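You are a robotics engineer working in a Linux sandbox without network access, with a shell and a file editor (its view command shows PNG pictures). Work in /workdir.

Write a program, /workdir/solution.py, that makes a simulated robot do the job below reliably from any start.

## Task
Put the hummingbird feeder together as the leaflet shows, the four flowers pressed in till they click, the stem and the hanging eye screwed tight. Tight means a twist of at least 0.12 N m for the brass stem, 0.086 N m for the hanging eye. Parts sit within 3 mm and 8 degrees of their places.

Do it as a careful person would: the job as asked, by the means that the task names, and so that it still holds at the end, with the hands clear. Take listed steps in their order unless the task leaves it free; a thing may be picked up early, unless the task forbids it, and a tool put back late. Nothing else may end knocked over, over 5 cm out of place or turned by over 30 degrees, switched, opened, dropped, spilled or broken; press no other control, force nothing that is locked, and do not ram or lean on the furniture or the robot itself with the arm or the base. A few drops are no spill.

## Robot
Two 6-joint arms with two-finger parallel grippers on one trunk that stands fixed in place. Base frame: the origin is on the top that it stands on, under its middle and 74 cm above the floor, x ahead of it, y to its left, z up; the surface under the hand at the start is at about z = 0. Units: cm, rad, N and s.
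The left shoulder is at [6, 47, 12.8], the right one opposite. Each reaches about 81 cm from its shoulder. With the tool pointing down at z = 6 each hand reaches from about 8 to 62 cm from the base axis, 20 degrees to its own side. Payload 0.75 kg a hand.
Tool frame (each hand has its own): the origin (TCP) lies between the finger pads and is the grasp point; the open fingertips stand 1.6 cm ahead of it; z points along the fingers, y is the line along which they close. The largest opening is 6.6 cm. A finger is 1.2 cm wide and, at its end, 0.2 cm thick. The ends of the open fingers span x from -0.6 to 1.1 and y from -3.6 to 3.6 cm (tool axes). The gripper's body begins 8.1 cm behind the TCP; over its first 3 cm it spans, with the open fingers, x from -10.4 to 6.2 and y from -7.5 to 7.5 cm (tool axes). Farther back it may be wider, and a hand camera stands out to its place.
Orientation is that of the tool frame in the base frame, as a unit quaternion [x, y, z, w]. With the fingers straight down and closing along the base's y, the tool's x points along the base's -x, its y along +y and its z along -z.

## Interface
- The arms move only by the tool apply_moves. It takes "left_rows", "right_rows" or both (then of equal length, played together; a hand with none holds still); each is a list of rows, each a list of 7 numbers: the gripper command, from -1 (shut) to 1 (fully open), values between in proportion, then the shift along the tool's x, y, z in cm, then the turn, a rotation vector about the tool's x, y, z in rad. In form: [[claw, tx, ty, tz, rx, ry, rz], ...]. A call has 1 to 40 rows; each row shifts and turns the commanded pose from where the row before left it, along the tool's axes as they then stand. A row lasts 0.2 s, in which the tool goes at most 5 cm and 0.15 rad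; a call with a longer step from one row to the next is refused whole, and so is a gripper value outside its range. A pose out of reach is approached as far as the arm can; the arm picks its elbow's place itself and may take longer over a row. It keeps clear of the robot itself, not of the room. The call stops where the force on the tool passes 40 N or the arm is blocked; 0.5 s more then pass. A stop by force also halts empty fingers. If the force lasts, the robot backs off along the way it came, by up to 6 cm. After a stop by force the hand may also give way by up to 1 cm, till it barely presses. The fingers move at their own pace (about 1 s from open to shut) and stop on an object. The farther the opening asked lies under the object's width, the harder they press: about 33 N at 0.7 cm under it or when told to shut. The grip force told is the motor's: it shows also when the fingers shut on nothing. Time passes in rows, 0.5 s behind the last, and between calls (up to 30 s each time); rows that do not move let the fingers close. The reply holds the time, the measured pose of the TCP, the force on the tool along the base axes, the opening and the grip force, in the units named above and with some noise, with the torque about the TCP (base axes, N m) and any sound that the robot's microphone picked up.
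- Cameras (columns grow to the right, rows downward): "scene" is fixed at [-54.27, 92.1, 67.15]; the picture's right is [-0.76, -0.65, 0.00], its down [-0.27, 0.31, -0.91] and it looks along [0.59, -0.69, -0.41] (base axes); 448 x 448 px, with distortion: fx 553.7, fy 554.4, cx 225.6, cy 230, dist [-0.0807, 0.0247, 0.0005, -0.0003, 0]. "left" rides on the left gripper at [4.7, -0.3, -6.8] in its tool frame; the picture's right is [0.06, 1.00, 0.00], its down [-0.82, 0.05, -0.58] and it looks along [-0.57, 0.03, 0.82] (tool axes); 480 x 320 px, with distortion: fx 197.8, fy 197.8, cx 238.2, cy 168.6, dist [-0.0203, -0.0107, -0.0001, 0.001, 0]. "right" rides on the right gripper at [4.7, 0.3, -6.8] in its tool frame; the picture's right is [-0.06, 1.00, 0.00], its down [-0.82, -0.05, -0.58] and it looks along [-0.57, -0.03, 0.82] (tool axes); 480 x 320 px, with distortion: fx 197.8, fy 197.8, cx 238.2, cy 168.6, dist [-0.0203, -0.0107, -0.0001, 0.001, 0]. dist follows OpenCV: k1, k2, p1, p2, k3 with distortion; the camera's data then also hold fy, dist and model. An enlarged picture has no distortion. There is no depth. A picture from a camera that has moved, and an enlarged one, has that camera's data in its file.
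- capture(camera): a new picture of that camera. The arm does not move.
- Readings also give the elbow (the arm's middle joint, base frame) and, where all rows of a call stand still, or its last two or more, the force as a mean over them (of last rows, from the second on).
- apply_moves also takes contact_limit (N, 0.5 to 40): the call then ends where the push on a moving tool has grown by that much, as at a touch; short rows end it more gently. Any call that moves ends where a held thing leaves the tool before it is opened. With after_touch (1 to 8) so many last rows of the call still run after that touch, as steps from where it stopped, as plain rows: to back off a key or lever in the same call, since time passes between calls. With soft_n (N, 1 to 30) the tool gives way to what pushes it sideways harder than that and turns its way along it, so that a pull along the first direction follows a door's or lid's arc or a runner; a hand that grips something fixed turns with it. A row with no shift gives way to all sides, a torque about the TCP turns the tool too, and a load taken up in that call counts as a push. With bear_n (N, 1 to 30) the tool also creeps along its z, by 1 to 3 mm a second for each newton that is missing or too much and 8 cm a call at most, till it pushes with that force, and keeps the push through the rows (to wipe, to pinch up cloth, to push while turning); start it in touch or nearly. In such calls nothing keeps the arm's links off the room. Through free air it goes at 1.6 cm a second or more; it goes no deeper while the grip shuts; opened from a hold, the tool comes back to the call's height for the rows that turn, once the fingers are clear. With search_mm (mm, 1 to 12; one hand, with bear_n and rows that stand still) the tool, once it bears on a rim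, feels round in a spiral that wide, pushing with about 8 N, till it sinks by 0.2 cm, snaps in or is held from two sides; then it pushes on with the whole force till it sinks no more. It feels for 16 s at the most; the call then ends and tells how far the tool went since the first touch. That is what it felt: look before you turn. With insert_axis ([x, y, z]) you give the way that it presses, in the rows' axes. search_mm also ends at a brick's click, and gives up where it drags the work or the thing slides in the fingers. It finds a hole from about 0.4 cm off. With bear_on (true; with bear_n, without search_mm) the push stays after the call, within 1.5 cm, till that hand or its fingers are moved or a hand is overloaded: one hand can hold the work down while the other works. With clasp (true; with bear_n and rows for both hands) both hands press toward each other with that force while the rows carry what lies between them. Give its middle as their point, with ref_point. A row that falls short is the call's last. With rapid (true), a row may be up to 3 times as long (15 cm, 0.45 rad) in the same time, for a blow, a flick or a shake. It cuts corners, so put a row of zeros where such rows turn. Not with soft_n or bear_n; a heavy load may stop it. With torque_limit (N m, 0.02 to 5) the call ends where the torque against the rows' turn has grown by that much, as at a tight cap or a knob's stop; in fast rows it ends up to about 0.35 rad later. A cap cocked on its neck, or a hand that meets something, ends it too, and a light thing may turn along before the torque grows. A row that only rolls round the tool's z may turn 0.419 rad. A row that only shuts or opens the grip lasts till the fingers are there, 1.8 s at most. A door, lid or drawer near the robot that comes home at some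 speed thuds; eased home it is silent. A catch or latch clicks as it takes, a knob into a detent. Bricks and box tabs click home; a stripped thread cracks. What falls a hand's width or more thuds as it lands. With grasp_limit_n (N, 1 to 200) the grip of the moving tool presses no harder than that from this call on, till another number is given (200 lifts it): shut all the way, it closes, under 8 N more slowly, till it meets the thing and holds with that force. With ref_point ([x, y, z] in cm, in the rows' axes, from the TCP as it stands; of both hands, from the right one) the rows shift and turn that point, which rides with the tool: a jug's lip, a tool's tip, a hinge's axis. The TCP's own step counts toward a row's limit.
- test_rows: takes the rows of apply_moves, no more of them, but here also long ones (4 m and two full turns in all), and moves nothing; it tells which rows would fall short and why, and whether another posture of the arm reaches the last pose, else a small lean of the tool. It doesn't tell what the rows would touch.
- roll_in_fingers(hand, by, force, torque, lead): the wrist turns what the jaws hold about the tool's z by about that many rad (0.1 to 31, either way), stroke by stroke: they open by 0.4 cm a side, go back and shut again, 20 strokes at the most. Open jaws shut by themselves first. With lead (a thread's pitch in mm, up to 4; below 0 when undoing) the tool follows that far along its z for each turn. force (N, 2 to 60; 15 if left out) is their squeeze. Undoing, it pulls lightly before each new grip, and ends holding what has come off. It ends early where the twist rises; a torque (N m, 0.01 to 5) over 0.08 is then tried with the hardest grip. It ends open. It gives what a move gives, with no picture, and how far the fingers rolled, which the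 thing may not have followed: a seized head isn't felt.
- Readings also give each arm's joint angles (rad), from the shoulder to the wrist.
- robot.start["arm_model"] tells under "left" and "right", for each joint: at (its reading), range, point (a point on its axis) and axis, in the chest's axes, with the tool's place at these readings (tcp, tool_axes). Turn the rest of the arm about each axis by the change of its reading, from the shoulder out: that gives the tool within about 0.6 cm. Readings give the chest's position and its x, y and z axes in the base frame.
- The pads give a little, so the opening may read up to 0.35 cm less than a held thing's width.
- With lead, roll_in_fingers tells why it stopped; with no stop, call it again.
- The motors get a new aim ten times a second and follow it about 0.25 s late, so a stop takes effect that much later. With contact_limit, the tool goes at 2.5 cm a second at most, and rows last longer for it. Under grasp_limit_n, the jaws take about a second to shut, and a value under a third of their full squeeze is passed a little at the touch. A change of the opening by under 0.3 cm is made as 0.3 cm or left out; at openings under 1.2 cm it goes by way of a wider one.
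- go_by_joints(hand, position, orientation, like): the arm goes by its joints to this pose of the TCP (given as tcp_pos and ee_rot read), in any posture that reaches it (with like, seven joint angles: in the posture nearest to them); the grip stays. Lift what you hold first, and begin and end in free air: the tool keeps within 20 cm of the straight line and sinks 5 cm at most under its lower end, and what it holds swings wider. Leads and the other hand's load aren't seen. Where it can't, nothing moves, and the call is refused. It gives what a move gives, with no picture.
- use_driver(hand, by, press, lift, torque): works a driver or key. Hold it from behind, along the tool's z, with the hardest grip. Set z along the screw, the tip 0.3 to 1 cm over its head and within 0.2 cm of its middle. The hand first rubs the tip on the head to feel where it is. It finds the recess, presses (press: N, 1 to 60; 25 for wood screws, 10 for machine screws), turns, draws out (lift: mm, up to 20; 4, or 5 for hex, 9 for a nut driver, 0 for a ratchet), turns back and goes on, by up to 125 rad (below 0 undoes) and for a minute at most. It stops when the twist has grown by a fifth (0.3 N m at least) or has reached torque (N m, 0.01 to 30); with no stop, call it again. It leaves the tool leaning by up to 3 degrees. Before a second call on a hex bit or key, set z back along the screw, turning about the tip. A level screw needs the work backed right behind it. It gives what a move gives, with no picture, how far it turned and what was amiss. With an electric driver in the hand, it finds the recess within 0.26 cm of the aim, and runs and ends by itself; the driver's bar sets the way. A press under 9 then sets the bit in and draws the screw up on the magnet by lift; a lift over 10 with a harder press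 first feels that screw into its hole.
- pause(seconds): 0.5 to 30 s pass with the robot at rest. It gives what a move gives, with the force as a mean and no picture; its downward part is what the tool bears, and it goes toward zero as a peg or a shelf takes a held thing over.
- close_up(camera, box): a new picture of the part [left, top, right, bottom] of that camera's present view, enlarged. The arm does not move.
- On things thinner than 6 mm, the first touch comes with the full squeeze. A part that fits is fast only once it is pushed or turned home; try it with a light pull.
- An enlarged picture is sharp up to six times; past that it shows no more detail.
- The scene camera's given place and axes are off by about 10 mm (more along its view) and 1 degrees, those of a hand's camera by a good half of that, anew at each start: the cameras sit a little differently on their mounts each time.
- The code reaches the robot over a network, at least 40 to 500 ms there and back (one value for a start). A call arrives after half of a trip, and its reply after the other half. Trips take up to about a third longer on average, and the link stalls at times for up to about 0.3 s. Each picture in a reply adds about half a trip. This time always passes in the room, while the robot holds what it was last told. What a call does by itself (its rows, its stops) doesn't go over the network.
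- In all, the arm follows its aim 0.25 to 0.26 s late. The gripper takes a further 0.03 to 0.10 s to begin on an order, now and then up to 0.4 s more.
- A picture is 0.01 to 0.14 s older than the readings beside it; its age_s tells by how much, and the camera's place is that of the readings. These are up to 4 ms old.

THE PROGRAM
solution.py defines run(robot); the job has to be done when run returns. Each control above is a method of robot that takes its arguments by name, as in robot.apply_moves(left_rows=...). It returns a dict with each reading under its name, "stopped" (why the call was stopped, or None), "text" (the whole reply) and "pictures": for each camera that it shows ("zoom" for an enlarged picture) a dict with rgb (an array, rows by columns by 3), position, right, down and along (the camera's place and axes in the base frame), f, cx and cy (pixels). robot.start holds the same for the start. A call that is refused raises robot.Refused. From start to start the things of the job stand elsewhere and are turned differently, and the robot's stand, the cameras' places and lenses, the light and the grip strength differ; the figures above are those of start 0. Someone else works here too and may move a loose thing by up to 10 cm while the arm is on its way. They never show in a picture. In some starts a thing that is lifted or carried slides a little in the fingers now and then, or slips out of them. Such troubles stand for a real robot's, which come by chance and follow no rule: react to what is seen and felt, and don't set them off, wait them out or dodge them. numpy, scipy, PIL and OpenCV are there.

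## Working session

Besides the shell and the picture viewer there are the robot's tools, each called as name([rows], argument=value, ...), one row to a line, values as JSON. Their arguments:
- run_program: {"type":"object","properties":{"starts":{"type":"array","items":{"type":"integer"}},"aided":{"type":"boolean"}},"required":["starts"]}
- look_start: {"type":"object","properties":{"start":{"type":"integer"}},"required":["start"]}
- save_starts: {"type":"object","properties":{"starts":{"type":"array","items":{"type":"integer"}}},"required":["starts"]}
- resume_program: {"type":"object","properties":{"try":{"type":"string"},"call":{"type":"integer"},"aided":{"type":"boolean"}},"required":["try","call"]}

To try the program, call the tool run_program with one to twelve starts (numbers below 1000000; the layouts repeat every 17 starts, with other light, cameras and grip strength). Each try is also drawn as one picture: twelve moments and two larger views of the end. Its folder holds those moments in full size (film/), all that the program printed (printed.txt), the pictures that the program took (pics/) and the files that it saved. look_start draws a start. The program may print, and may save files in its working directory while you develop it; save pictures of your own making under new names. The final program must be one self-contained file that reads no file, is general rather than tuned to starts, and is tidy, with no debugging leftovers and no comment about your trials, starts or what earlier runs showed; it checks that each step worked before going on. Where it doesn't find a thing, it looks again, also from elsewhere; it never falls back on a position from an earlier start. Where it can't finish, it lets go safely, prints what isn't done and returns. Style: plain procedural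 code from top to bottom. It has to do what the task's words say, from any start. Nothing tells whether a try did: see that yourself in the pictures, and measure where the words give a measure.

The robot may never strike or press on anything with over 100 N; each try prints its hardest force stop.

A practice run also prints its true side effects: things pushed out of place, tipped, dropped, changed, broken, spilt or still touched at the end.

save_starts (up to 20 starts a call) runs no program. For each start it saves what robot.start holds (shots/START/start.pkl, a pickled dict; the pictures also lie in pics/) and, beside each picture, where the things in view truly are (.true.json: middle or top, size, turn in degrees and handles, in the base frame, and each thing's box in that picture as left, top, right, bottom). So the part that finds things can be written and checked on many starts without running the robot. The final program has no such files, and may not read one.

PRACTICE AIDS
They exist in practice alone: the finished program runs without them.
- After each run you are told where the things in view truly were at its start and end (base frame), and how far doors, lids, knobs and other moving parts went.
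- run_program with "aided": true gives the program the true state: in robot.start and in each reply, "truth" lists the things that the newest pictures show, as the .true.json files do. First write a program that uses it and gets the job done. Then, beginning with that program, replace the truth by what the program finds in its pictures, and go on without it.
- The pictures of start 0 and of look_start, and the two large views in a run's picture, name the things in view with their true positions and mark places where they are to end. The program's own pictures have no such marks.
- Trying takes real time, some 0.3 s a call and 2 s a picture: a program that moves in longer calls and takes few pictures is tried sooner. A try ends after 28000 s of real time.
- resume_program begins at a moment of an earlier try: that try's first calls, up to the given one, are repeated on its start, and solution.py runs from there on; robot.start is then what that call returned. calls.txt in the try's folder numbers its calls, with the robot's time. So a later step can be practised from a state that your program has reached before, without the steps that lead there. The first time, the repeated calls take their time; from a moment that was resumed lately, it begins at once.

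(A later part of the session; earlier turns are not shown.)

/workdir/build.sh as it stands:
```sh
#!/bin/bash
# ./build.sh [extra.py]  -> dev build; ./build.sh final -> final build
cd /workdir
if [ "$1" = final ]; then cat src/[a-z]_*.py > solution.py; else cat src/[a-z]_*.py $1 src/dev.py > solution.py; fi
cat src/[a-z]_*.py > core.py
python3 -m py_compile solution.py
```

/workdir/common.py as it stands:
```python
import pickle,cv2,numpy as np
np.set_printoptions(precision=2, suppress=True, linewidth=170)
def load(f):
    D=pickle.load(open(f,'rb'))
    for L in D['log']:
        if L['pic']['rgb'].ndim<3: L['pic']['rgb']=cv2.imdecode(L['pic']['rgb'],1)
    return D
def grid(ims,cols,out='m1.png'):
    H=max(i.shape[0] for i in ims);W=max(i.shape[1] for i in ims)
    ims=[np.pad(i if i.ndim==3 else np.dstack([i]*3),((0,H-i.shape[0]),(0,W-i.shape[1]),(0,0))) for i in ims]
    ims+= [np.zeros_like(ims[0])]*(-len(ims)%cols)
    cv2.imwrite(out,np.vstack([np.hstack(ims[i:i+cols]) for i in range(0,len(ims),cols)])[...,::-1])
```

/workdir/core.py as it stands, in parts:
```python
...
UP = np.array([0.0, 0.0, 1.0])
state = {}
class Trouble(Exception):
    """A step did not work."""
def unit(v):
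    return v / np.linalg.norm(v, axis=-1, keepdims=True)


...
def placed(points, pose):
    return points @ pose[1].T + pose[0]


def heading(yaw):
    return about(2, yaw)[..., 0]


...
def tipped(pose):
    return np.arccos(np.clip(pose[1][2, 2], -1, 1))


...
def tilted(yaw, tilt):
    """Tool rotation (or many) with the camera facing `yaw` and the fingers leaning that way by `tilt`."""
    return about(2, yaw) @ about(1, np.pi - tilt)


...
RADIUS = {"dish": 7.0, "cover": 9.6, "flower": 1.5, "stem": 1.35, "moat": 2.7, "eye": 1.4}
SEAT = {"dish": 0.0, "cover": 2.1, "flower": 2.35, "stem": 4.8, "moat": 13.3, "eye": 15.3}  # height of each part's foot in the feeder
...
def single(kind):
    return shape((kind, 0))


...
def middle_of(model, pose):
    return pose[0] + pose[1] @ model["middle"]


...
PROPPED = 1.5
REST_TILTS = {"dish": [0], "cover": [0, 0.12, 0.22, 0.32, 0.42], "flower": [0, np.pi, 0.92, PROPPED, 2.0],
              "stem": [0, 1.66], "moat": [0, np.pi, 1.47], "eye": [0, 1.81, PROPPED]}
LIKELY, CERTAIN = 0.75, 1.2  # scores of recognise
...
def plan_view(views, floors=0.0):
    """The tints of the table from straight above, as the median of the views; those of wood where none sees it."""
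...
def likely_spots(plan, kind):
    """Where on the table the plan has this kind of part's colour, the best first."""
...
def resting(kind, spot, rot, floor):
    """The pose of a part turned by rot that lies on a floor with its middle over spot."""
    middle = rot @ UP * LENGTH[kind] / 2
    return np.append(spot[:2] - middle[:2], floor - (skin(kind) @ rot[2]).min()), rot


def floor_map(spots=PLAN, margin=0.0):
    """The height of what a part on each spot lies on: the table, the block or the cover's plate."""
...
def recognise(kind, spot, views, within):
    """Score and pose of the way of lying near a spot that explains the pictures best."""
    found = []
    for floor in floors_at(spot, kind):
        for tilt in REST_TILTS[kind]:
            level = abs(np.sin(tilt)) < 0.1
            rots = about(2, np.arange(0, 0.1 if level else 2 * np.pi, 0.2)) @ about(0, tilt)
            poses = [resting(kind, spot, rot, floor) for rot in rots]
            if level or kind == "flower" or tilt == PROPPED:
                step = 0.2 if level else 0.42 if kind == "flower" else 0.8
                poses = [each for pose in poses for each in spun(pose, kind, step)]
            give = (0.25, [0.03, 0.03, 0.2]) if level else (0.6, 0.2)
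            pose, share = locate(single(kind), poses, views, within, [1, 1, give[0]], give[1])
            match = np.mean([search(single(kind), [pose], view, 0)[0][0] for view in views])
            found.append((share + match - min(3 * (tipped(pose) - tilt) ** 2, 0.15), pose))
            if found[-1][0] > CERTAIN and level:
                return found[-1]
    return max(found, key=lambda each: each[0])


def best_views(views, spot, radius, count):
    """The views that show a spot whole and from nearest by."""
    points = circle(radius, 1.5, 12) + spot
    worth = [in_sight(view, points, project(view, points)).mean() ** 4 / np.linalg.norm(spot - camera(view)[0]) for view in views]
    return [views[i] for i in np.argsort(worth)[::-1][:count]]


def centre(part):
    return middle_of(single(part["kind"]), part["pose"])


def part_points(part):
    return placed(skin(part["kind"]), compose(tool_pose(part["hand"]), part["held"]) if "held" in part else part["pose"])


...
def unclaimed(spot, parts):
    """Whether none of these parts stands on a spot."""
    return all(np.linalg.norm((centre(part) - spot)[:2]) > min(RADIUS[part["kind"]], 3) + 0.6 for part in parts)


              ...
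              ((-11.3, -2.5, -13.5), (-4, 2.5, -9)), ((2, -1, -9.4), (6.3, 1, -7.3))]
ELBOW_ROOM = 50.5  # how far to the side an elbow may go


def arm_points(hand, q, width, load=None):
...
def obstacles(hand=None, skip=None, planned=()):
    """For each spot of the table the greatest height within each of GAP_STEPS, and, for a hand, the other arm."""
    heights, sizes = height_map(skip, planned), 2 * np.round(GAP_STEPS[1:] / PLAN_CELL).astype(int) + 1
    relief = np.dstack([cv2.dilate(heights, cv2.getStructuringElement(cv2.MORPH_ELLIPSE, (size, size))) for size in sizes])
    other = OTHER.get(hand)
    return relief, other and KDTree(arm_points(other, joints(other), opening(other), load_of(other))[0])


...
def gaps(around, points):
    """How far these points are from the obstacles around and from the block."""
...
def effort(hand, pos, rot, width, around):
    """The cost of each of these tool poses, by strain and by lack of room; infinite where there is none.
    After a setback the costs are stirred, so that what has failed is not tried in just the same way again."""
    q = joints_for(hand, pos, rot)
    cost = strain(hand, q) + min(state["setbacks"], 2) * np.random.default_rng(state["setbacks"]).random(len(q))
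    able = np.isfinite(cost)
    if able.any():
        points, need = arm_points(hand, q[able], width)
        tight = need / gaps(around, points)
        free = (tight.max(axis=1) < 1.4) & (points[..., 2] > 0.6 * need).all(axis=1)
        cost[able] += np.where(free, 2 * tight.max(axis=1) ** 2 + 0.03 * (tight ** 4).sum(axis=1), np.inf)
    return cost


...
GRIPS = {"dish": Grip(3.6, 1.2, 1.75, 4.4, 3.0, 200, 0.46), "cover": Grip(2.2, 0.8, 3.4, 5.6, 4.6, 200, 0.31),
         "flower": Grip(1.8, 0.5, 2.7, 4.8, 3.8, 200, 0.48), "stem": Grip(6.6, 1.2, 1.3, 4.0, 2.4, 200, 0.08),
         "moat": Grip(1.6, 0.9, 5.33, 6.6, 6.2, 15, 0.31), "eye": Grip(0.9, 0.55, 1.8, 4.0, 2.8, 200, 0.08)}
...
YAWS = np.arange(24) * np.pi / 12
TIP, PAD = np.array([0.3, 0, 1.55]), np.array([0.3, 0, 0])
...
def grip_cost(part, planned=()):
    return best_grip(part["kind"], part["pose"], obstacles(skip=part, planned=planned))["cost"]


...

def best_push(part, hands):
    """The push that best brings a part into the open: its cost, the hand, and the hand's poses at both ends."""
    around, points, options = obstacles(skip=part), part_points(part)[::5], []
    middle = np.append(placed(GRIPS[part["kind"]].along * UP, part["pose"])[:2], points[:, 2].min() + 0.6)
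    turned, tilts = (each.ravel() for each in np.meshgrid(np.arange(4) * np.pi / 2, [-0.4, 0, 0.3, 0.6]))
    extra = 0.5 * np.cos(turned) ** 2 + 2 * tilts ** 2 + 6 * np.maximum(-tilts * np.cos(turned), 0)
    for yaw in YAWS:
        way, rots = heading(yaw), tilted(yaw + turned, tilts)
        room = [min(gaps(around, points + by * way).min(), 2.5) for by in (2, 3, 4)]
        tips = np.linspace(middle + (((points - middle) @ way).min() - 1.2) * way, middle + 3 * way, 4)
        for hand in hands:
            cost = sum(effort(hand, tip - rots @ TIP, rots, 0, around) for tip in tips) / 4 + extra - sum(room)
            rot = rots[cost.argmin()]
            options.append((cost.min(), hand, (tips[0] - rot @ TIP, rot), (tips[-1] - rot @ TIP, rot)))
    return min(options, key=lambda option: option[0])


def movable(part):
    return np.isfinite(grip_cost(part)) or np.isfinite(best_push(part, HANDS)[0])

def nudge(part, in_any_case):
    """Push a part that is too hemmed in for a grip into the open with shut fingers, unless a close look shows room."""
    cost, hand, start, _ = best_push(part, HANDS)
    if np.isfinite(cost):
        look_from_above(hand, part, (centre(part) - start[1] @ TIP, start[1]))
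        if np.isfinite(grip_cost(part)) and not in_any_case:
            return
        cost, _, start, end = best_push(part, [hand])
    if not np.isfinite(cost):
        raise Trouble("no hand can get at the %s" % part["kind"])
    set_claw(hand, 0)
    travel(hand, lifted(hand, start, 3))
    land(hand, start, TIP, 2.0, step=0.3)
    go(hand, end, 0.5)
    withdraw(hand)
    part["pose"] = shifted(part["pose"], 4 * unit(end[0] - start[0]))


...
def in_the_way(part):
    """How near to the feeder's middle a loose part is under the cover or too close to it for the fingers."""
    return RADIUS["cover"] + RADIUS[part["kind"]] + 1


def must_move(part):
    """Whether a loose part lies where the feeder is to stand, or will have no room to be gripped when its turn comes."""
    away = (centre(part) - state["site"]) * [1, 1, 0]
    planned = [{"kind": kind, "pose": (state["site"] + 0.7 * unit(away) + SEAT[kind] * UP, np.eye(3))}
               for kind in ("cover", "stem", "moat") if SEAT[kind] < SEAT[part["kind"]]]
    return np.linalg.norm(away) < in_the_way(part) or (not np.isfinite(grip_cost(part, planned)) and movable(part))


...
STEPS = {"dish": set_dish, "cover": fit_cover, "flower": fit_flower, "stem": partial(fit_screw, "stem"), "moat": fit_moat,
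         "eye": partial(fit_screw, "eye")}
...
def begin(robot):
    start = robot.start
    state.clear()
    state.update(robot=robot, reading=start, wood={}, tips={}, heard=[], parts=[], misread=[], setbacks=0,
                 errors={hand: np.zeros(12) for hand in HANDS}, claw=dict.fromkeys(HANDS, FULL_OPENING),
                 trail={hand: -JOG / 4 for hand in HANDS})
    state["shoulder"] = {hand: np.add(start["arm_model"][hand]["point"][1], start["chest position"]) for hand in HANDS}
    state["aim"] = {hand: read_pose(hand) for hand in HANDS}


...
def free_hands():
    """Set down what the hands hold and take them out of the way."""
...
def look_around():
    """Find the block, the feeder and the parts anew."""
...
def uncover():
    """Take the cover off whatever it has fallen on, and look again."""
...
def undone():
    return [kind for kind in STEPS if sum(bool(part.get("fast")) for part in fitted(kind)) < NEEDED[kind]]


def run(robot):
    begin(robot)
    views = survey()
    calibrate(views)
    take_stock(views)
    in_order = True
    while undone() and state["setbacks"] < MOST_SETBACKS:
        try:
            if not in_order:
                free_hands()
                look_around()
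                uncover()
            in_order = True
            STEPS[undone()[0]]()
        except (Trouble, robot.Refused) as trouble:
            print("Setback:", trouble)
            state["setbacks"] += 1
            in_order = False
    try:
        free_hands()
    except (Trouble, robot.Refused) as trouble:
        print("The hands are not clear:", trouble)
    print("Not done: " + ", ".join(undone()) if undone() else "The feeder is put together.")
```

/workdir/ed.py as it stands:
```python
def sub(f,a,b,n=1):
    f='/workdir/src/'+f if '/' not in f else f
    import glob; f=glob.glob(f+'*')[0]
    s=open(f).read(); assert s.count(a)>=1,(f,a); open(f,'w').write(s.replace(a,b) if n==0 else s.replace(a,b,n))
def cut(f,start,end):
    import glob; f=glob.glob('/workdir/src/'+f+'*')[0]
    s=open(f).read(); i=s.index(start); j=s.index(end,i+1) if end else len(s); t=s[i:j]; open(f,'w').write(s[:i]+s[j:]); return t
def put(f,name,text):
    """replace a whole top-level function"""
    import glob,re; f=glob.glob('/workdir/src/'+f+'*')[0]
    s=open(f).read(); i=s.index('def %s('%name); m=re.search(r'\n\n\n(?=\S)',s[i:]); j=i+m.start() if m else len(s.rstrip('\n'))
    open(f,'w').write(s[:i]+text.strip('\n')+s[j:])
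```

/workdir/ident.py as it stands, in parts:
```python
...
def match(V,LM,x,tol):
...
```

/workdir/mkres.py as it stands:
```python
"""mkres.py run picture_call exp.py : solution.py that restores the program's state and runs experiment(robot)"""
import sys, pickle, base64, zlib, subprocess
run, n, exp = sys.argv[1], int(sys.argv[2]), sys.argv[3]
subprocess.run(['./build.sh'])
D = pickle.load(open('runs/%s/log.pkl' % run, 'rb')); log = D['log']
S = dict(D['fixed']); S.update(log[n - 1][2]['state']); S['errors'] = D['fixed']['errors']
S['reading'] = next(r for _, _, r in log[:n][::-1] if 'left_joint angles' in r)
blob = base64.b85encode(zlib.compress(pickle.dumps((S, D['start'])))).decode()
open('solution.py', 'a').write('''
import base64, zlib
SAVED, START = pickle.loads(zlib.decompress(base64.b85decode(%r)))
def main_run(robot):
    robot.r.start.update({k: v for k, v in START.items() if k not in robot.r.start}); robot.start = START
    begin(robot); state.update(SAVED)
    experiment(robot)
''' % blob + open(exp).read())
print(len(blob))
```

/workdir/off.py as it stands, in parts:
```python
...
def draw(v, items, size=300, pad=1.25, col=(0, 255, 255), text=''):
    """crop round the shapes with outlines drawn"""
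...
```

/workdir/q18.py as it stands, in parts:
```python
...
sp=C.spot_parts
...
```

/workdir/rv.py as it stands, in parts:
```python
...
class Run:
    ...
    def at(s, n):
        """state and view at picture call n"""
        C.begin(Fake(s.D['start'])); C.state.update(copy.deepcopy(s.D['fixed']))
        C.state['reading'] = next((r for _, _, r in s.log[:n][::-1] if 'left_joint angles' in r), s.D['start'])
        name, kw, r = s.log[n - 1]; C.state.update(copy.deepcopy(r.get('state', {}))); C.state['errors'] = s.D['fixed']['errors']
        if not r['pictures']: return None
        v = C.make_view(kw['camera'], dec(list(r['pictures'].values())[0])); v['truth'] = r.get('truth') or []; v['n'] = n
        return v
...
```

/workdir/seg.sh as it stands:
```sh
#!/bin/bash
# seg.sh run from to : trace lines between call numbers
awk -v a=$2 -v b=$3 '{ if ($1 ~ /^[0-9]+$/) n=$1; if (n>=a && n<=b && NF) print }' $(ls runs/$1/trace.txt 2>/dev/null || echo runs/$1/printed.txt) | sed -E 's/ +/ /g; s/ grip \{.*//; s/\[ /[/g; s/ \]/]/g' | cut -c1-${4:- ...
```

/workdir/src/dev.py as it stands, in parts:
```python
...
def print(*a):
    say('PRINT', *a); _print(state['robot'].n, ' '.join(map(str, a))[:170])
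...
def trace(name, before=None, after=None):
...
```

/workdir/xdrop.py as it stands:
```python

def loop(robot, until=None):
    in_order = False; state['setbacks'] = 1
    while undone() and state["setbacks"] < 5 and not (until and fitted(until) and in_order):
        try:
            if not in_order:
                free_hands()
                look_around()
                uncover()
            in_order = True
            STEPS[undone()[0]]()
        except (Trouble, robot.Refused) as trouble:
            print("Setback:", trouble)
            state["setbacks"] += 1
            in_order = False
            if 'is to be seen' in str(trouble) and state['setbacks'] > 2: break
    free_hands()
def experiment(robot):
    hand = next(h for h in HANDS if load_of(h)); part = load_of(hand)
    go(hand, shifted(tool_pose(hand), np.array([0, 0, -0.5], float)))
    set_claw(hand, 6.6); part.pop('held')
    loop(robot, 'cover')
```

```bash
cd /workdir && export OMP_NUM_THREADS=1 OPENBLAS_NUM_THREADS=1; cat > q20.py <<'EOF'
from rv import *
for run in sys.argv[1:]:
    R=Run(run); n=next(i+1 for i,(a,k,r) in enumerate(R.log) if r.get('state',{}).get('site') is not None); R.at(n); st=C.state; out=[]
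    for p in st['parts']:
        if p['kind'] in('dish','cover','stem'): continue
        away=(C.centre(p)-st['site'])*[1,1,0]
        if np.linalg.norm(away)<C.in_the_way(p) or np.linalg.norm(away)>22: continue
        cs=[C.grip_cost(p)]
        for m in (0,0.7,1.5,2.2):
            pl=[{"kind":k,"pose":(st['site']+m*C.unit(away)+C.SEAT[k]*C.UP,np.eye(3))} for k in("cover","stem","moat") if C.SEAT[k]<C.SEAT[p['kind']]]
            cs.append(C.grip_cost(p,pl))
        if max(cs)-cs[0]>1 or not np.isfinite(cs[0]): print(run,p['kind'],C.centre(p)[:2].round(1),'d %.1f'%np.linalg.norm(away),np.round(cs,1))
EOF
python3 q20.py $(cd runs; ls -d 062_* 056_* 055_*) 2>&1 | cut -c1-150
```

```text
/workdir/q20.py:12: RuntimeWarning: invalid value encountered in scalar subtract
  if max(cs)-cs[0]>1 or not np.isfinite(cs[0]): print(run,p['kind'],C.centre(p)[:2].round(1),'d %.1f'%np.linalg.norm(away),np.round(cs,1))
055_start30 eye [ 19.3 -15.3] d 15.3 [0.4 0.6 0.8 1.4 3.4]
055_start31 eye [27.4 -4.3] d 12.3 [inf inf inf inf inf]
055_start32 flower [33.  -5.7] d 12.3 [0.4 1.2 1.4 2.7 inf]
055_start32 flower [10.6 -4.7] d 12.3 [1.3 1.5 1.7 inf inf]
055_start33 flower [26.8  8.3] d 12.1 [0.7 1.3 1.3 inf inf]
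056_start37 flower [ 9.7 -7.8] d 13.0 [ 1.   1.4  2.4  8.1 12.9]
056_start38 flower [7.7 3.2] d 12.7 [3.1 4.4 4.8 inf inf]
056_start40 flower [ 16.9 -11.3] d 12.2 [0.3 0.3 0.7 1.8 inf]
056_start45 flower [31.2 -1. ] d 12.4 [0.4 0.9 1.2 2.2 inf]
056_start48 eye [27.4 -4.2] d 12.1 [inf inf inf inf inf]
056_start49 flower [32.9 -5.7] d 13.0 [0.4 0.9 1.  1.4 2.7]
056_start49 flower [10.6 -4.7] d 12.1 [1.3 1.7 2.1 inf inf]
056_start50 flower [26.7  8.2] d 12.3 [0.7 1.  1.3 1.9 inf]
062_start54 flower [ 9.7 -7.8] d 12.9 [ 1.   1.4  2.6 12.7 12.9]
062_start55 flower [7.7 3.2] d 12.7 [3.1 4.4 4.3 inf inf]
062_start57 flower [ 16.9 -11.4] d 12.3 [0.2 0.3 0.7 1.6 inf]
062_start62 flower [31.3 -1. ] d 12.4 [0.4 0.9 1.  2.2 inf]
```

```bash
cd /workdir && echo 59; ./seg.sh 062_start59 405 530 190 | grep -v "sink: True\|free_hands" | head -30; for r in 52:93 53:281 57:56 58:413 60:333; do echo "== $r"; n=${r#*:}; ./seg.sh 062_start${r%:*} $((n-8)) $((n+60)) 220 | grep "take \|PRINT\|look_around:\|take_stock\|press_fl" | head -4; done; ./seg.sh 062_start53 470 545 150 | grep identify
```

```text
59
 408 649 heard: snap
 412 655 sink: False gap 0.99 R tip [26.31 3.49 4.51] push 10.7 w 0.00
 416 659 fit_screw =====
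 416 659 take stem
 421 670 identify: right 1.77 stem [28.82 -16.41 7.24] t0 | true t0 err [-0.48 0.09 -0.06]
 424 672 sight_standing: 0.84 stem [28.83 -16.38 7.2] t0 | true t0 err [-0.47 0.12 -0.1]
 438 689 sight_held: 0.79 stem [28.87 -16.42 7.06] t0 | true t0 err [-0.43 0.08 -0.34] held [1.17 -0. 9.7] ax [-0.07 -0.01]
 438 689 PRINT The stem has slipped by 2.8 cm.
 454 707 identify: right 1.76 stem [28.85 -16.39 7.21] t0 | true t0 err [-0.45 0.11 -0.09]
 457 710 sight_standing: 0.85 stem [28.86 -16.38 7.21] t0 | true t0 err [-0.44 0.12 -0.09]
 467 722 stopped: stopped in row 3 (right hand): the held thing left the tool; the commanded pose is now the
 467 724 PRINT While lifting: the right arm was stopped: stopped in row 3 (right hand): the held thing left the tool; the commanded pose is now the measured one
 473 730 PRINT Setback: the stem is not where it was
 477 740 look_around =====
 529 869 sight_feeder: 0.74 cover [21.64 2.69 3.4] t1 | true t0 err [-0.56 -0.01 -0.1] lean [0.01 -0.01]
 529 869 look_around: cover0[22 3] dish0[22 3] flower0[17 2] flower0[26 3] flower0[22 -2] flower0[21 7] moat1[42 11] eye0[15 -24]
 529 869 uncover =====
 529 869 fit_screw =====
 529 869 PRINT Setback: no stem is to be seen
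== 52:93
 87 208 take cover
 93 224 PRINT Setback: the cover is not where it was
 150 363 look_around: cover0[25 32] dish2[20 0] moat1[40 -22] stem0[30 -31] flower0[40 -39] flower0[50 -29] flower0[42 -16] flower0[12 -22] eye102[40 -9]
 150 363 take cover
== 53:281
 274 444 take flower
 281 463 PRINT Setback: the flower is not where it was
 339 607 look_around: cover0[20 -1] dish0[20 -1] flower0[15 -1] flower0[20 -5] moat1[44 -4] stem0[30 -21] flower180[47 -25] flower178[30 -10] eye101[34 -31]
 339 607 take flower
== 57:56
 52 149 take_stock: cover0[31 31] dish0[19 5] moat0[37 -24] stem1[30 -17] flower0[40 3] flower0[40 -13] eye89[25 -20] flower0[17 -11] flower0[11 -16]
 52 149 take dish
 56 189 PRINT Setback: the dish is not where it was
 112 345 look_around: cover0[31 31] dish1[25 11] moat1[37 -24] stem1[30 -17] flower1[40 -13] flower0[40 3] eye90[25 -20] flower0[17 -11] flower0[11 -16]
== 58:413
 407 771 take flower
 413 783 PRINT Setback: the flower is not where it was
 470 927 look_around: cover0[20 0] dish0[20 0] flower0[20 5] flower0[21 -4] moat179[8 13] stem0[22 -14] eye100[38 -16] flower179[42 -31] flower53[20 -30]
 470 927 take flower
== 60:333
 327 735 take flower
 333 746 PRINT Setback: the flower is not where it was
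 390 908 look_around: cover0[18 0] dish0[18 0] flower0[19 -4] moat1[46 -4] stem0[36 -6] flower0[44 5] flower0[10 13] eye98[18 -19] flower179[15 -30]
 390 908 take flower
 502 886 identify: right 1.46 flower [41.27 -30.66 1.03] t52 | true t52 err [-0.03 0.14 0.13]
 508 904 identify: right 1.23 flower [40.7 -31.62 1.14] t0 | true t52 err [-0.6 -0.82 0.24]
 514 914 identify: right 1.65 flower [41.27 -30.65 0.98] t52 | true t52 err [-0.03 0.15 0.08]
 520 930 identify: right 1.21 flower [40.69 -31.65 1.2] t0 | true t52 err [-0.61 -0.85 0.3]
 526 940 identify: right 1.63 flower [41.26 -30.63 0.98] t52 | true t52 err [-0.04 0.17 0.08]
 532 956 identify: right 1.22 flower [40.7 -31.63 1.17] t0 | true t52 err [-0.6 -0.83 0.27]
 538 967 identify: right 1.63 flower [41.28 -30.65 0.97] t52 | true t52 err [-0.02 0.15 0.07]
 544 983 identify: right 1.23 flower [40.68 -31.66 1.2] t1 | true t52 err [-0.62 -0.86 0.3]
```

```bash
cd /workdir && export OMP_NUM_THREADS=1 OPENBLAS_NUM_THREADS=1; cat q18.py; cat > q21.py <<'EOF'
"""q21.py run last_survey_call kind x y : recognise at a spot with the survey's best views"""
from rv import *
R=Run(sys.argv[1]); n=int(sys.argv[2]); kind=sys.argv[3]; spot=np.array([float(sys.argv[4]),float(sys.argv[5]),0])
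ns=[k for k in range(n-52,n+1) if R.log[k-1][0]=='capture']; views=[R.at(k) for k in ns]
nxt=next(k for k in range(n+1,len(R.log)+1) if R.log[k-1][2].get('state')) if any(r.get('state') for _,_,r in R.log[n:]) else n
R.at(nxt); st=C.state; print([(p['kind'],C.centre(p).round(1)) for p in st['parts']])
st['parts']=[p for p in st['parts'] if 'seat' in p or p['kind']!=kind or np.linalg.norm((C.centre(p)-spot)[:2])>4]
plan=C.plan_view(views,C.floor_map())[0]; sp=C.likely_spots(plan,kind); print('spots',[(s[:2],C.unclaimed(s,st['parts'])) for s in sp[:12]])
T=[t for v in views for t in v['truth'] if kind in t['name'] and np.linalg.norm((t['centre']-spot)[:2])<3]; print(T[:1])
ims=[]
for s in [spot]+[s for s in sp if np.linalg.norm(s-spot)<7][:2]:
    bv=C.best_views(views,s,C.RADIUS[kind]+1,4); sc,pose=C.recognise(kind,s,bv,1.5+0.1*C.RADIUS[kind]); print(s,'%.2f'%sc,C.middle_of(C.single(kind),pose),'%.0f'%np.degrees(C.tipped(pose)))
    if not ims: ims=[draw(v,[(C.single(kind),pose)],400,text=str(v['n'])) for v in bv]
grid(ims,4)
EOF
python3 q21.py 062_start59 529 stem 34.5 -12.1
```

```text
"""take_stock on logged surveys"""
from rv import *
import time
NAME=dict(cover='cover',dish='dish',moat='moat',stem='stem',flower='flower',eye='eye')
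sp=C.spot_parts
for run in sys.argv[1:]:
    R=Run(run); V=[R.at(n) for n in [i+1 for i,(n,kw,r) in enumerate(R.log) if n=='capture'][:22]]; t0=time.time()
    T={(k,tuple(np.round(t['centre'],0))):t for v in V for t in v['truth'] for k in NAME if k in t['name']}
    ALL=[]
    def spy(*a): r=sp(*a); ALL.extend(r); return r
    C.spot_parts=spy; C.take_stock(V); P=C.state['parts']
    near=lambda p:min(((np.linalg.norm((C.centre(p)-t['centre'])[:2]),k[0],t['tilt']) for k,t in T.items()))
    good=lambda p:near(p)[0]<3 and near(p)[1]==p['kind']
    print(run[:3]+'/'+run[9:],'%.0fs'%(time.time()-t0),len(P),*['%s%.2f%s'%(p['kind'][0],p['score'],'' if good(p) and abs(near(p)[2]-np.degrees(C.tipped(p['pose'])))<25 else '(t%.0f/%d)'%(np.degrees(C.tipped(p['pose'])),near(p)[2]) if good(p) else '!!!') for p in P],'| false',*['%s%.2f@%s'%(p['kind'][0],p['score'],near(p)[1][0] if near(p)[0]<3 else '-') for p in sorted(ALL,key=lambda p:-p['score']) if not good(p)][:2],flush=True)
[('cover', array([21.6,  2.7,  3.4])), ('dish', array([21.6,  2.7,  3. ])), ('flower', array([17. ,  2. ,  3.4])), ('flower', array([26.3,  3.4,  3.4])), ('flower', array([22.3, -1.9,  3.4])), ('flower', array([20.9,  7.4,  3.4])), ('moat', array([42.2, 10.6,  1. ])), ('eye', array([ 14.7, -24.3,   2.2]))]
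spots [(array([ 30.75, -14.75]), True), (array([26.25,  3.5 ]), False), (array([17.,  2.]), False), (array([22.25, -2.  ]), False), (array([21. ,  7.5]), False), (array([ 15.5 , -23.75]), False), (array([  1.75, -36.5 ]), True), (array([ 10.5 , -36.75]), True), (array([40.25,  8.75]), False), (array([15.5 , 41.25]), True), (array([10.25, 36.75]), True)]
[{'name': 'brass stem', 'centre': [34.5, -12.1, 1.7], 'size': [2.8, 2.8, 11.4], 'yaw': 160.0, 'tilt': 105, 'foot_top_z': [-1.5, 5.0]}]
[ 34.5 -12.1   0. ] 1.00 [ 33.94 -12.33   0.83] 100
[ 30.75 -14.75   0.  ] 0.39 [ 30.44 -14.88   7.2 ] 1
```

View /workdir/m1.png

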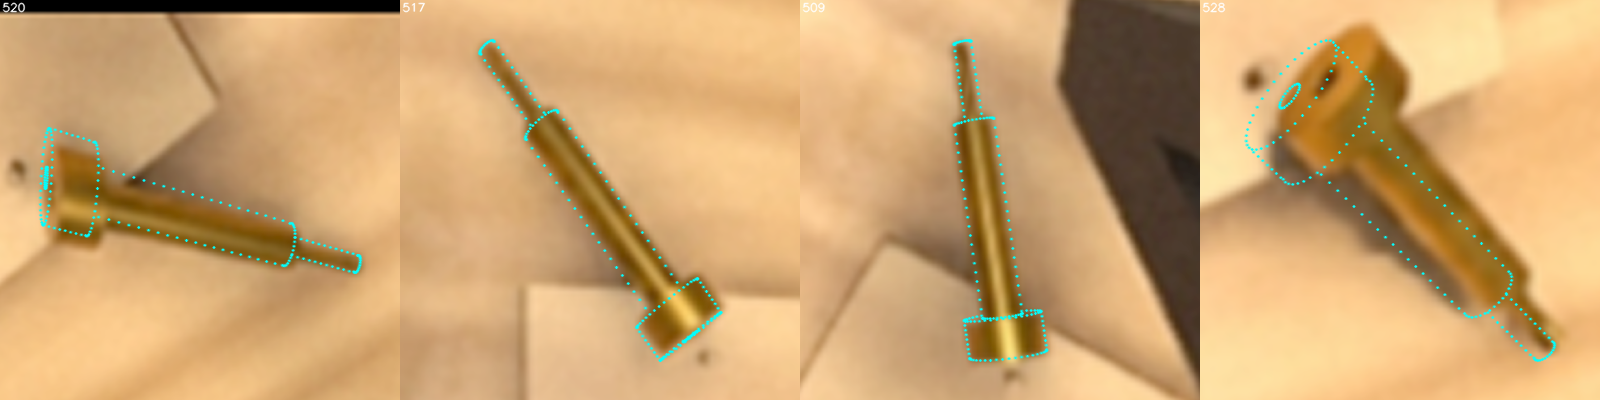

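```bash
cd /workdir && export OMP_NUM_THREADS=1 OPENBLAS_NUM_THREADS=1; python3 q21.py 062_start55 708 flower 17.9 -2.5 | cut -c1-500
```

```text
[('cover', array([19.6, -0.2,  3.4])), ('dish', array([19.6, -0.2,  3. ])), ('flower', array([18.6,  4.4,  3.4])), ('flower', array([20.5, -4.8,  3.4])), ('moat', array([ 40.8, -23.3,   1.1])), ('stem', array([ 29.3, -16.6,   7.3])), ('flower', array([7.7, 3.2, 1.1])), ('eye', array([ 17.5, -16.3,   1.1]))]
spots [(array([18.25, -3.  ]), False), (array([20.25, -4.5 ]), False), (array([18.75,  4.5 ]), False), (array([7.5 , 3.25]), False), (array([ 29.25, -16.5 ]), False), (array([ 17.5, -15. ]), False)]
[{'name': 'feeder flower', 'centre': [17.9, -2.5, 4.1], 'size': [2.9, 2.9, 2.2], 'yaw': 50.0, 'tilt': 52, 'foot_top_z': [2.0, 6.3]}]
[17.9 -2.5  0. ] 1.28 [17.8  -2.55  4.28] 53
[18.25 -3.    0.  ] 1.22 [17.79 -2.54  4.24] 53
[20.25 -4.5   0.  ] 0.85 [20.72 -4.7   4.3 ] 179
```

View /workdir/m1.png

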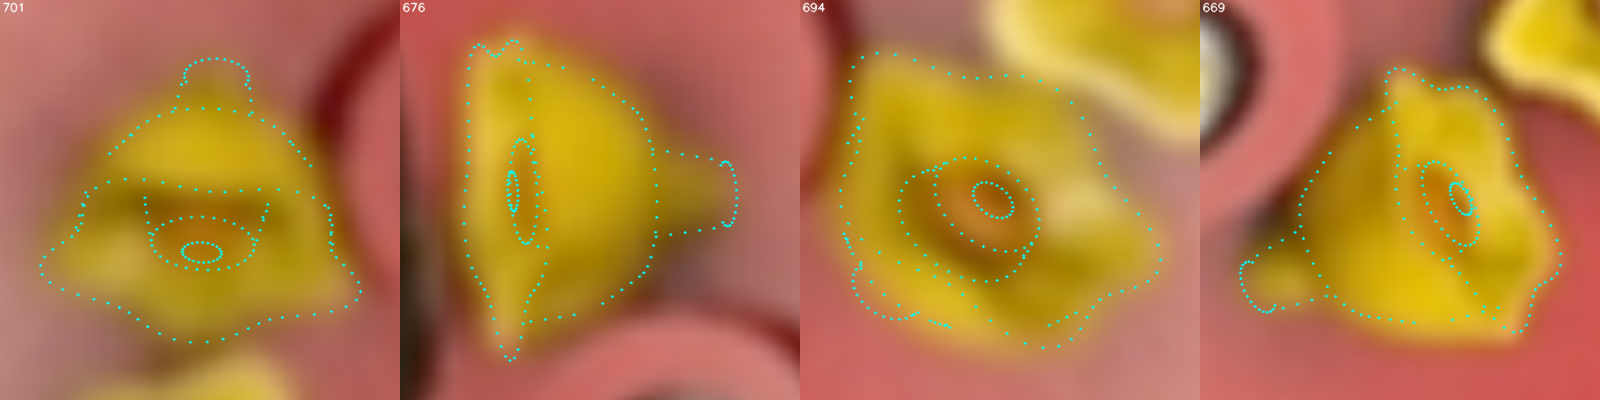

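```bash
cd /workdir && export OMP_NUM_THREADS=1 OPENBLAS_NUM_THREADS=1; cat > e1.py <<'EOF'
from ed import *
sub('g','"stem": [0, 1.66], "moat"','"stem": [0, 1.66, 1.85, 1.45, 1.2], "moat"')
sub('g','''            poses = [resting(kind, spot, rot, floor) for rot in rots]
''','''            slides = [0, 2.4, 4.8] if kind == "stem" and not level else [0]  # the spot may be its thick foot
            poses = [resting(kind, spot + slide * rot[:, 2], rot, floor) for rot in rots for slide in slides]
''')
sub('g','if level or kind == "flower" or tilt == PROPPED:','if level or kind == "flower" or tilt == PROPPED:')
sub('g','if found[-1][0] > CERTAIN and level:','if found[-1][0] > CERTAIN and level and len(views) > 1:')
sub('g','min(RADIUS[part["kind"]], 3) + 0.6','min(RADIUS[part["kind"]], 1.7) + 0.6')
sub('j','state["site"] + 0.7 * unit(away)','state["site"] + 1.5 * unit(away)')
put('i','best_push','''
def best_push(part, hands):
    """The push that best brings a part into the open: its cost, the hand, and the hand's poses at both ends."""
    around, points, options = obstacles(skip=part), part_points(part)[::5], []
    middle = np.append(placed(GRIPS[part["kind"]].along * UP, part["pose"])[:2], points[:, 2].min())
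    heights = np.arange(0.6, min(np.ptp(points[:, 2]) - 0.3, 2.2), 0.7)
    turned, tilts, heights = (each.ravel() for each in np.meshgrid(np.arange(4) * np.pi / 2, [-0.4, 0, 0.3, 0.6], heights))
    extra = 0.5 * np.cos(turned) ** 2 + 2 * tilts ** 2 + 6 * np.maximum(-tilts * np.cos(turned), 0) + 4 * heights
    for yaw in YAWS:
        way, rots = heading(yaw), tilted(yaw + turned, tilts)
        room = [min(gaps(around, points + by * way).min(), 2.5) for by in (2, 3, 4)]
        tips = np.linspace(middle + (((points - middle) @ way).min() - 1.2) * way, middle + 3 * way, 4)
        path = tips[:, None] + np.outer(heights, UP) - rots @ TIP
        for hand in hands:
            cost = sum(effort(hand, pos, rots, 0, around) for pos in path) / 4 + extra - sum(room)
            best = cost.argmin()
            options.append((cost[best], hand, (path[0, best], rots[best]), (path[-1, best], rots[best])))
    return min(options, key=lambda option: option[0])
''')
sub('i','''    if not np.isfinite(cost):
        raise Trouble("no hand can get at the %s" % part["kind"])''','''    if not np.isfinite(cost):
        state["tightest"] = min(state["tightest"] + 0.4, 2.2)
        raise Trouble("no hand can get at the %s" % part["kind"])''')
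sub('h','tight.max(axis=1) < 1.4','tight.max(axis=1) < state["tightest"]')
sub('h','''ELBOW_ROOM = 50.5  # how far to the side an elbow may go
''','''ELBOW_ROOM = 50.5  # how far to the side an elbow may go
TIGHTEST_GAP = 1.4  # how many times narrower than wished a gap may be, unless a part cannot be got at otherwise
''')
sub('z','misread=[], setbacks=0,','misread=[], setbacks=0, tightest=TIGHTEST_GAP,')
sub('z','''            STEPS[undone()[0]]()
''','''            STEPS[undone()[0]]()
            state["tightest"] = TIGHTEST_GAP
''')
EOF
python3 e1.py; ./build.sh; python3 q21.py 062_start59 529 stem 34.5 -12.1 | tail -2; cat > q22.py <<'EOF'
"""re-run recognise on logged identify pictures"""
from rv import *
import re,time
for run in sys.argv[1:]:
    R=Run(run); out=[]; t0=time.time()
    for l in open('runs/%s/trace.txt'%run):
        m=re.match(r'\s*(\d+)\s+\d+\s+identify: \w+ ([\d.]+) (\w+) \[(.*?)\] t(\d+)',l)
        if not m: continue
        n,kind=int(m[1]),m[3]; v=R.at(n); c=np.array(m[4].split(),float); part=min((p for p in C.state['parts'] if p['kind']==kind),key=lambda p:np.linalg.norm(C.centre(p)-c))
        s,pose=C.recognise(kind,C.centre(part),[v],2.6); T=[t for t in v['truth'] if kind in t['name'] and np.linalg.norm(t['centre']-c)<3]; t=np.degrees(C.tipped(pose))
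        tt=T[0]['tilt'] if T else -1
        if abs(t-int(m[5]))>2.5 or (T and abs(t-tt)>12): out.append('%d %s %s/t%s -> %.2f/t%.0f true %d'%(n,kind,m[2],m[5],s,t,tt))
    print(run,'%.0fs'%(time.time()-t0),'; '.join(out),flush=True)
EOF
(timeout 560 python3 q22.py 062_start55 062_start53 062_start46 062_start52 062_start54 062_start56 > o1.txt 2>&1 &) ; timeout 560 python3 q22.py 062_start51 062_start57 062_start58 062_start59 062_start60 062_start62 > o2.txt 2>&1; sleep 5; cat o1.txt o2.txt | cut -c1-420
```

```text
[ 34.5 -12.1   0. ] 1.48 [ 33.95 -12.18   1.59] 106
[ 30.75 -14.75   0.  ] 1.49 [ 33.94 -12.2    1.62] 106
062_start55 89s 453 flower 1.35/t0 -> 1.69/t52 true 52; 465 flower 1.30/t0 -> 1.70/t52 true 52; 477 flower 1.34/t0 -> 1.66/t52 true 52; 489 flower 1.32/t0 -> 1.69/t51 true 52; 551 flower 1.29/t0 -> 1.68/t53 true 52; 557 flower 1.23/t0 -> 1.70/t52 true 52
062_start53 108s 508 flower 1.23/t0 -> 1.65/t54 true 52; 520 flower 1.21/t0 -> 1.64/t50 true 52; 532 flower 1.22/t0 -> 1.65/t51 true 52; 544 flower 1.23/t1 -> 1.65/t51 true 52
062_start46 55s 
062_start51 41s 
062_start57 39s 
062_start58 50s 
062_start59 34s 
062_start60 57s 
062_start62 48s 
```

```bash
cd /workdir && cat o1.txt | tail -3 | cut -c1-200; cat > xloop.py <<'EOF'

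def loop(robot, until=None):
    in_order = False; state['setbacks'] = 1
    while undone() and state["setbacks"] < 6 and (not until or until in undone()):
        try:
            if not in_order:
                free_hands()
                look_around()
                uncover()
            in_order = True
            STEPS[undone()[0]]()
            state["tightest"] = TIGHTEST_GAP
        except (Trouble, robot.Refused) as trouble:
            print("Setback:", trouble)
            state["setbacks"] += 1
            in_order = False
            if 'is to be seen' in str(trouble) and state['setbacks'] > 2: break
    free_hands()
EOF
cat > mkloop.sh <<'EOF'
#!/bin/bash
(cat xloop.py; echo "def experiment(robot): loop(robot, '$3')") > xdrop.py
python3 mkres.py $1 $2 xdrop.py
EOF
chmod +x mkloop.sh; sed -n '470,474p' runs/062_start59/calls.txt; sed -n '704,708p' runs/062_start55/calls.txt; ./mkloop.sh 062_start59 473 stem
```

```text
062_start53 108s 508 flower 1.23/t0 -> 1.65/t54 true 52; 520 flower 1.21/t0 -> 1.64/t50 true 52; 532 flower 1.22/t0 -> 1.65/t51 true 52; 544 flower 1.23/t1 -> 1.65/t51 true 52
062_start46 55s 
062_start52 38s 
470 727.6 s apply_moves
471 729.5 s apply_moves
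472 729.7 s capture
473 730.1 s close_up
474 732.8 s apply_moves
704 1326.0 s apply_moves
705 1326.2 s capture
706 1330.4 s apply_moves
707 1330.8 s capture
708 1334.0 s apply_moves
18444
```

resume_program(try="062_start59", call=473, aided=true)

```text
start 59: the program ran to its end; ended at 1542 s after 453 calls; force stops 0; side effects: none; picture: runs/063_start59/film.png
truly, at the start (base frame, cm): nectar dish middle [22.5, 2.6, 3.0], turned 28.0 degrees; feeder cover middle [26.5, 31.3, 1.4], turned 6.0 degrees; ant moat middle [42.6, 10.6, 1.0], turned -81.0 degrees; feeder flower middle [37.7, -15.6, 1.1], turned -121.0 degrees; feeder flower middle [39.1, -9.7, 1.1], turned 122.0 degrees; feeder flower middle [36.9, 4.2, 1.1], turned -101.0 degrees; brass stem middle [29.3, -16.5, 7.3], turned 90.0 degrees; small drying block middle [26.5, -20.5, 1.3], turned -90.0 degrees; feeder leaflet middle [61.5, 12.7, 13.3], turned -90.0 degrees
truly, at the end (base frame, cm): nectar dish middle [22.1, 2.5, 3.0], turned 20.0 degrees; feeder cover middle [22.0, 2.4, 3.5], turned 0.0 degrees; ant moat middle [42.6, 10.6, 1.0], turned -81.0 degrees; feeder flower middle [26.7, 2.4, 3.4], turned 21.0 degrees; feeder flower middle [22.1, -2.3, 3.4], turned 166.0 degrees; feeder flower middle [22.0, 7.1, 3.4], turned -173.0 degrees; feeder flower middle [17.3, 2.4, 3.4], turned -35.0 degrees; brass stem middle [22.1, 2.5, 10.5], turned -131.0 degrees; small drying block middle [26.6, -20.4, 1.3], turned -90.0 degrees; feeder leaflet middle [61.5, 12.7, 13.3], turned -90.0 degrees
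453 calls 453 real 1321 cpu 66 clock 1541.8
```

```bash
cd /workdir && ./seg.sh 063_start59 0 600 170 | grep -v "sink:\|sight_standing\|twist\|roll\|bear" | head -30; ./mkloop.sh 062_start51 515 flower
```

```text
 0 730 free_hands =====
 4 739 look_around =====
 56 868 sight_feeder: 0.74 cover [21.63 2.68 3.33] t1 | true t0 err [-0.57 -0.02 -0.17] lean [0.01 -0.01]
 56 868 look_around: cover0[22 3] dish0[22 3] flower0[17 2] flower0[26 3] flower0[22 -2] flower0[21 7] moat1[42 11] stem106[34 -12] eye100[16 -24]
 56 868 uncover =====
 56 868 fit_screw =====
 56 868 take stem
 60 899 identify: right 1.06 stem [34. -12.17 1.53] t105 | true t105 err [-0.5 -0.07 -0.17]
 66 912 identify: right 1.29 stem [33.96 -12.19 1.57] t105 | true t105 err [-0.54 -0.09 -0.13]
 82 939 sight_held: 0.69 stem [34.45 -11.73 4.26] t104 | true t104 err [-0.45 -0.03 -0.14] held [4.61 -0.04 0.24] ax [-1. 0.]
 82 939 take: R tip [33.11 -12.71 3.35] push -1.3 w 1.10 False skew 1.57 foot [4.61 -0.04 0.24]
 82 939 put_down stem
 106 975 put_down: stem [42.25 -19.68 0.95] t95 | true t95 err [-0.55 0.02 0.05]
 106 975 take stem
 111 983 identify: right 1.29 stem [42.18 -19.68 0.68] t95 | true t95 err [-0.62 0.02 -0.22]
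 124 1003 sight_held: 0.70 stem [42.7 -19.52 3.51] t96 | true t95 err [-0.5 -0.02 -0.19] held [4.14 -0.04 2.82] ax [-0.9 0.01]
 124 1003 take: R tip [42.31 -17.82 3.14] push -5.8 w 1.31 False skew 1.11 foot [4.14 -0.04 2.82]
 124 1003 put_down stem
 145 1038 put_down: stem [42.63 -19.44 5.7] t0 | true t0 err [-0.87 1.36 0.]
 145 1038 take stem
 150 1048 identify: right 1.71 stem [42.91 -20.83 5.63] t0 | true t0 err [-0.59 -0.03 -0.07]
 166 1071 sight_held: 0.78 stem [43.24 -20.63 8.15] t3 | true t3 err [-0.46 0.07 -0.25] held [0.33 -0.02 7.07] ax [-0.02 -0.]
 166 1071 take: R tip [43.21 -20.68 7.97] push -5.7 w 1.30 True skew 0.02 foot [0.33 -0.02 7.07]
 166 1071 enter stem
 168 1078 sight_feeder: 0.68 cover [21.65 2.72 3.48] t1 | true t0 err [-0.55 0.02 -0.02] lean [0.01 0.01]
 168 1078 hold_feeder =====
 189 1112 sight_held: 0.76 stem [20. 2.06 13.5] t0 | true t1 err [-0.6 -0.04 -0.2] held [0.33 -0.01 7.11] ax [-0.02 -0.]
 189 1112 sight_feeder: 0.63 cover [21.58 2.54 3.45] t0 | true t0 err [-0.62 -0.06 -0.05] lean [0. 0.01]
 189 1112 aim: move [1.63 -0.16 -1.9] true [1.66 -0.21 -2.1]
 205 1133 screw_down =====
18854
```

resume_program(try="062_start51", call=515, aided=true)

```text
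start 51: the program ran to its end; ended at 1698 s after 276 calls; force stops 0; side effects: none; picture: runs/064_start51/film.png
truly, at the start (base frame, cm): nectar dish middle [32.3, 7.9, 3.0], turned 132.0 degrees; feeder cover middle [31.5, 34.2, 1.4], turned -57.0 degrees; ant moat middle [14.0, 7.8, 1.0], turned -138.0 degrees; feeder flower middle [30.0, -29.6, 1.1], turned 136.0 degrees; feeder flower middle [13.5, -4.1, 1.1], turned -121.0 degrees; feeder flower middle [35.8, -8.6, 1.1], turned 147.0 degrees; feeder flower middle [38.1, -19.8, 1.1], turned -6.0 degrees; brass stem middle [29.3, -11.5, 7.3], turned 90.0 degrees; hanging eye middle [18.0, -27.6, 0.7], turned -154.0 degrees; small drying block middle [26.5, -15.5, 1.3], turned -90.0 degrees; feeder leaflet middle [62.8, 7.6, 13.3], turned -89.0 degrees
truly, at the end (base frame, cm): nectar dish middle [17.0, 1.2, 3.0], turned -152.0 degrees; feeder cover middle [16.9, 1.3, 3.5], turned -69.0 degrees; ant moat middle [14.2, 18.1, 1.0], turned 28.0 degrees; feeder flower middle [25.0, 2.7, 3.2], turned 64.0 degrees; feeder flower middle [15.2, 5.7, 3.4], turned -179.0 degrees; feeder flower middle [12.5, -0.4, 3.4], turned 88.0 degrees; feeder flower middle [18.6, -3.1, 3.4], turned 87.0 degrees; brass stem middle [29.3, -11.5, 7.3], turned 90.0 degrees; hanging eye middle [18.0, -27.6, 0.7], turned -154.0 degrees; small drying block middle [26.5, -15.5, 1.3], turned -90.0 degrees
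58 Setback: no hand can get at the flower
112 Setback: no hand can get at the flower
166 Setback: no hand can get at the flower
220 Setback: no hand can get at the flower
274 Setback: no hand can get at the flower
276 calls 276 real 716 cpu 139 clock 1697.8
```

```bash
cd /workdir && ./seg.sh 064_start51 0 600 170 | grep -v "sink: True\|sight_standing\|twist\|roll\|bear" | head -40
```

```text
 0 884 free_hands =====
 6 901 look_around =====
 58 1031 sight_feeder: 0.75 cover [17.63 1.28 3.29] t1 | true t0 err [0.73 -0.02 -0.21] lean [0. -0.01]
 58 1031 look_around: cover0[18 1] dish0[18 1] flower0[13 0] flower0[19 -3] flower0[16 6] moat0[15 18] stem1[30 -11] eye93[18 -27] flower122[26 3]
 58 1031 uncover =====
 58 1031 set_flower =====
 58 1031 take flower
 58 1031 nudge flower
 58 1031 best_push: inf left [24.25 2.87 1.96] [30.11 2.87 1.96]
 58 1031 PRINT Setback: no hand can get at the flower
 58 1031 free_hands =====
 60 1058 look_around =====
 112 1189 sight_feeder: 0.73 cover [17.64 1.66 2.88] t1 | true t0 err [0.74 0.36 -0.62] lean [-0. 0.02]
 112 1189 look_around: cover0[18 2] dish0[18 2] flower0[13 0] flower0[19 -3] flower0[16 6] moat1[15 18] stem0[30 -11] eye96[18 -27] flower126[26 3]
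 112 1189 uncover =====
 112 1189 set_flower =====
 112 1189 take flower
 112 1189 nudge flower
 112 1189 best_push: inf left [24.23 2.68 1.91] [30.06 2.68 1.91]
 112 1189 PRINT Setback: no hand can get at the flower
 112 1189 free_hands =====
 114 1220 look_around =====
 166 1351 sight_feeder: 0.75 cover [17.6 1.38 3.36] t0 | true t0 err [0.7 0.08 -0.14] lean [-0.01 -0.]
 166 1351 look_around: cover0[18 1] dish0[18 1] flower0[13 0] flower0[19 -3] flower0[16 6] moat0[15 18] stem0[30 -11] eye97[18 -27] flower124[26 3]
 166 1351 uncover =====
 166 1351 set_flower =====
 166 1351 take flower
 166 1351 nudge flower
 166 1351 best_push: inf left [24.24 2.75 1.91] [30.1 2.75 1.91]
 166 1351 PRINT Setback: no hand can get at the flower
 166 1351 free_hands =====
 168 1380 look_around =====
 220 1511 sight_feeder: 0.73 cover [17.62 1.62 2.98] t1 | true t0 err [0.72 0.32 -0.52] lean [-0. 0.02]
 220 1511 look_around: cover0[18 2] dish0[18 2] flower0[13 0] flower0[19 -3] flower0[16 6] moat179[15 18] stem1[30 -11] eye97[18 -27] flower125[26 3]
 220 1511 uncover =====
 220 1511 set_flower =====
 220 1511 take flower
 220 1511 nudge flower
 220 1511 best_push: inf left [24.25 2.8 1.99] [30.09 2.8 1.99]
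 220 1511 PRINT Setback: no hand can get at the flower
```

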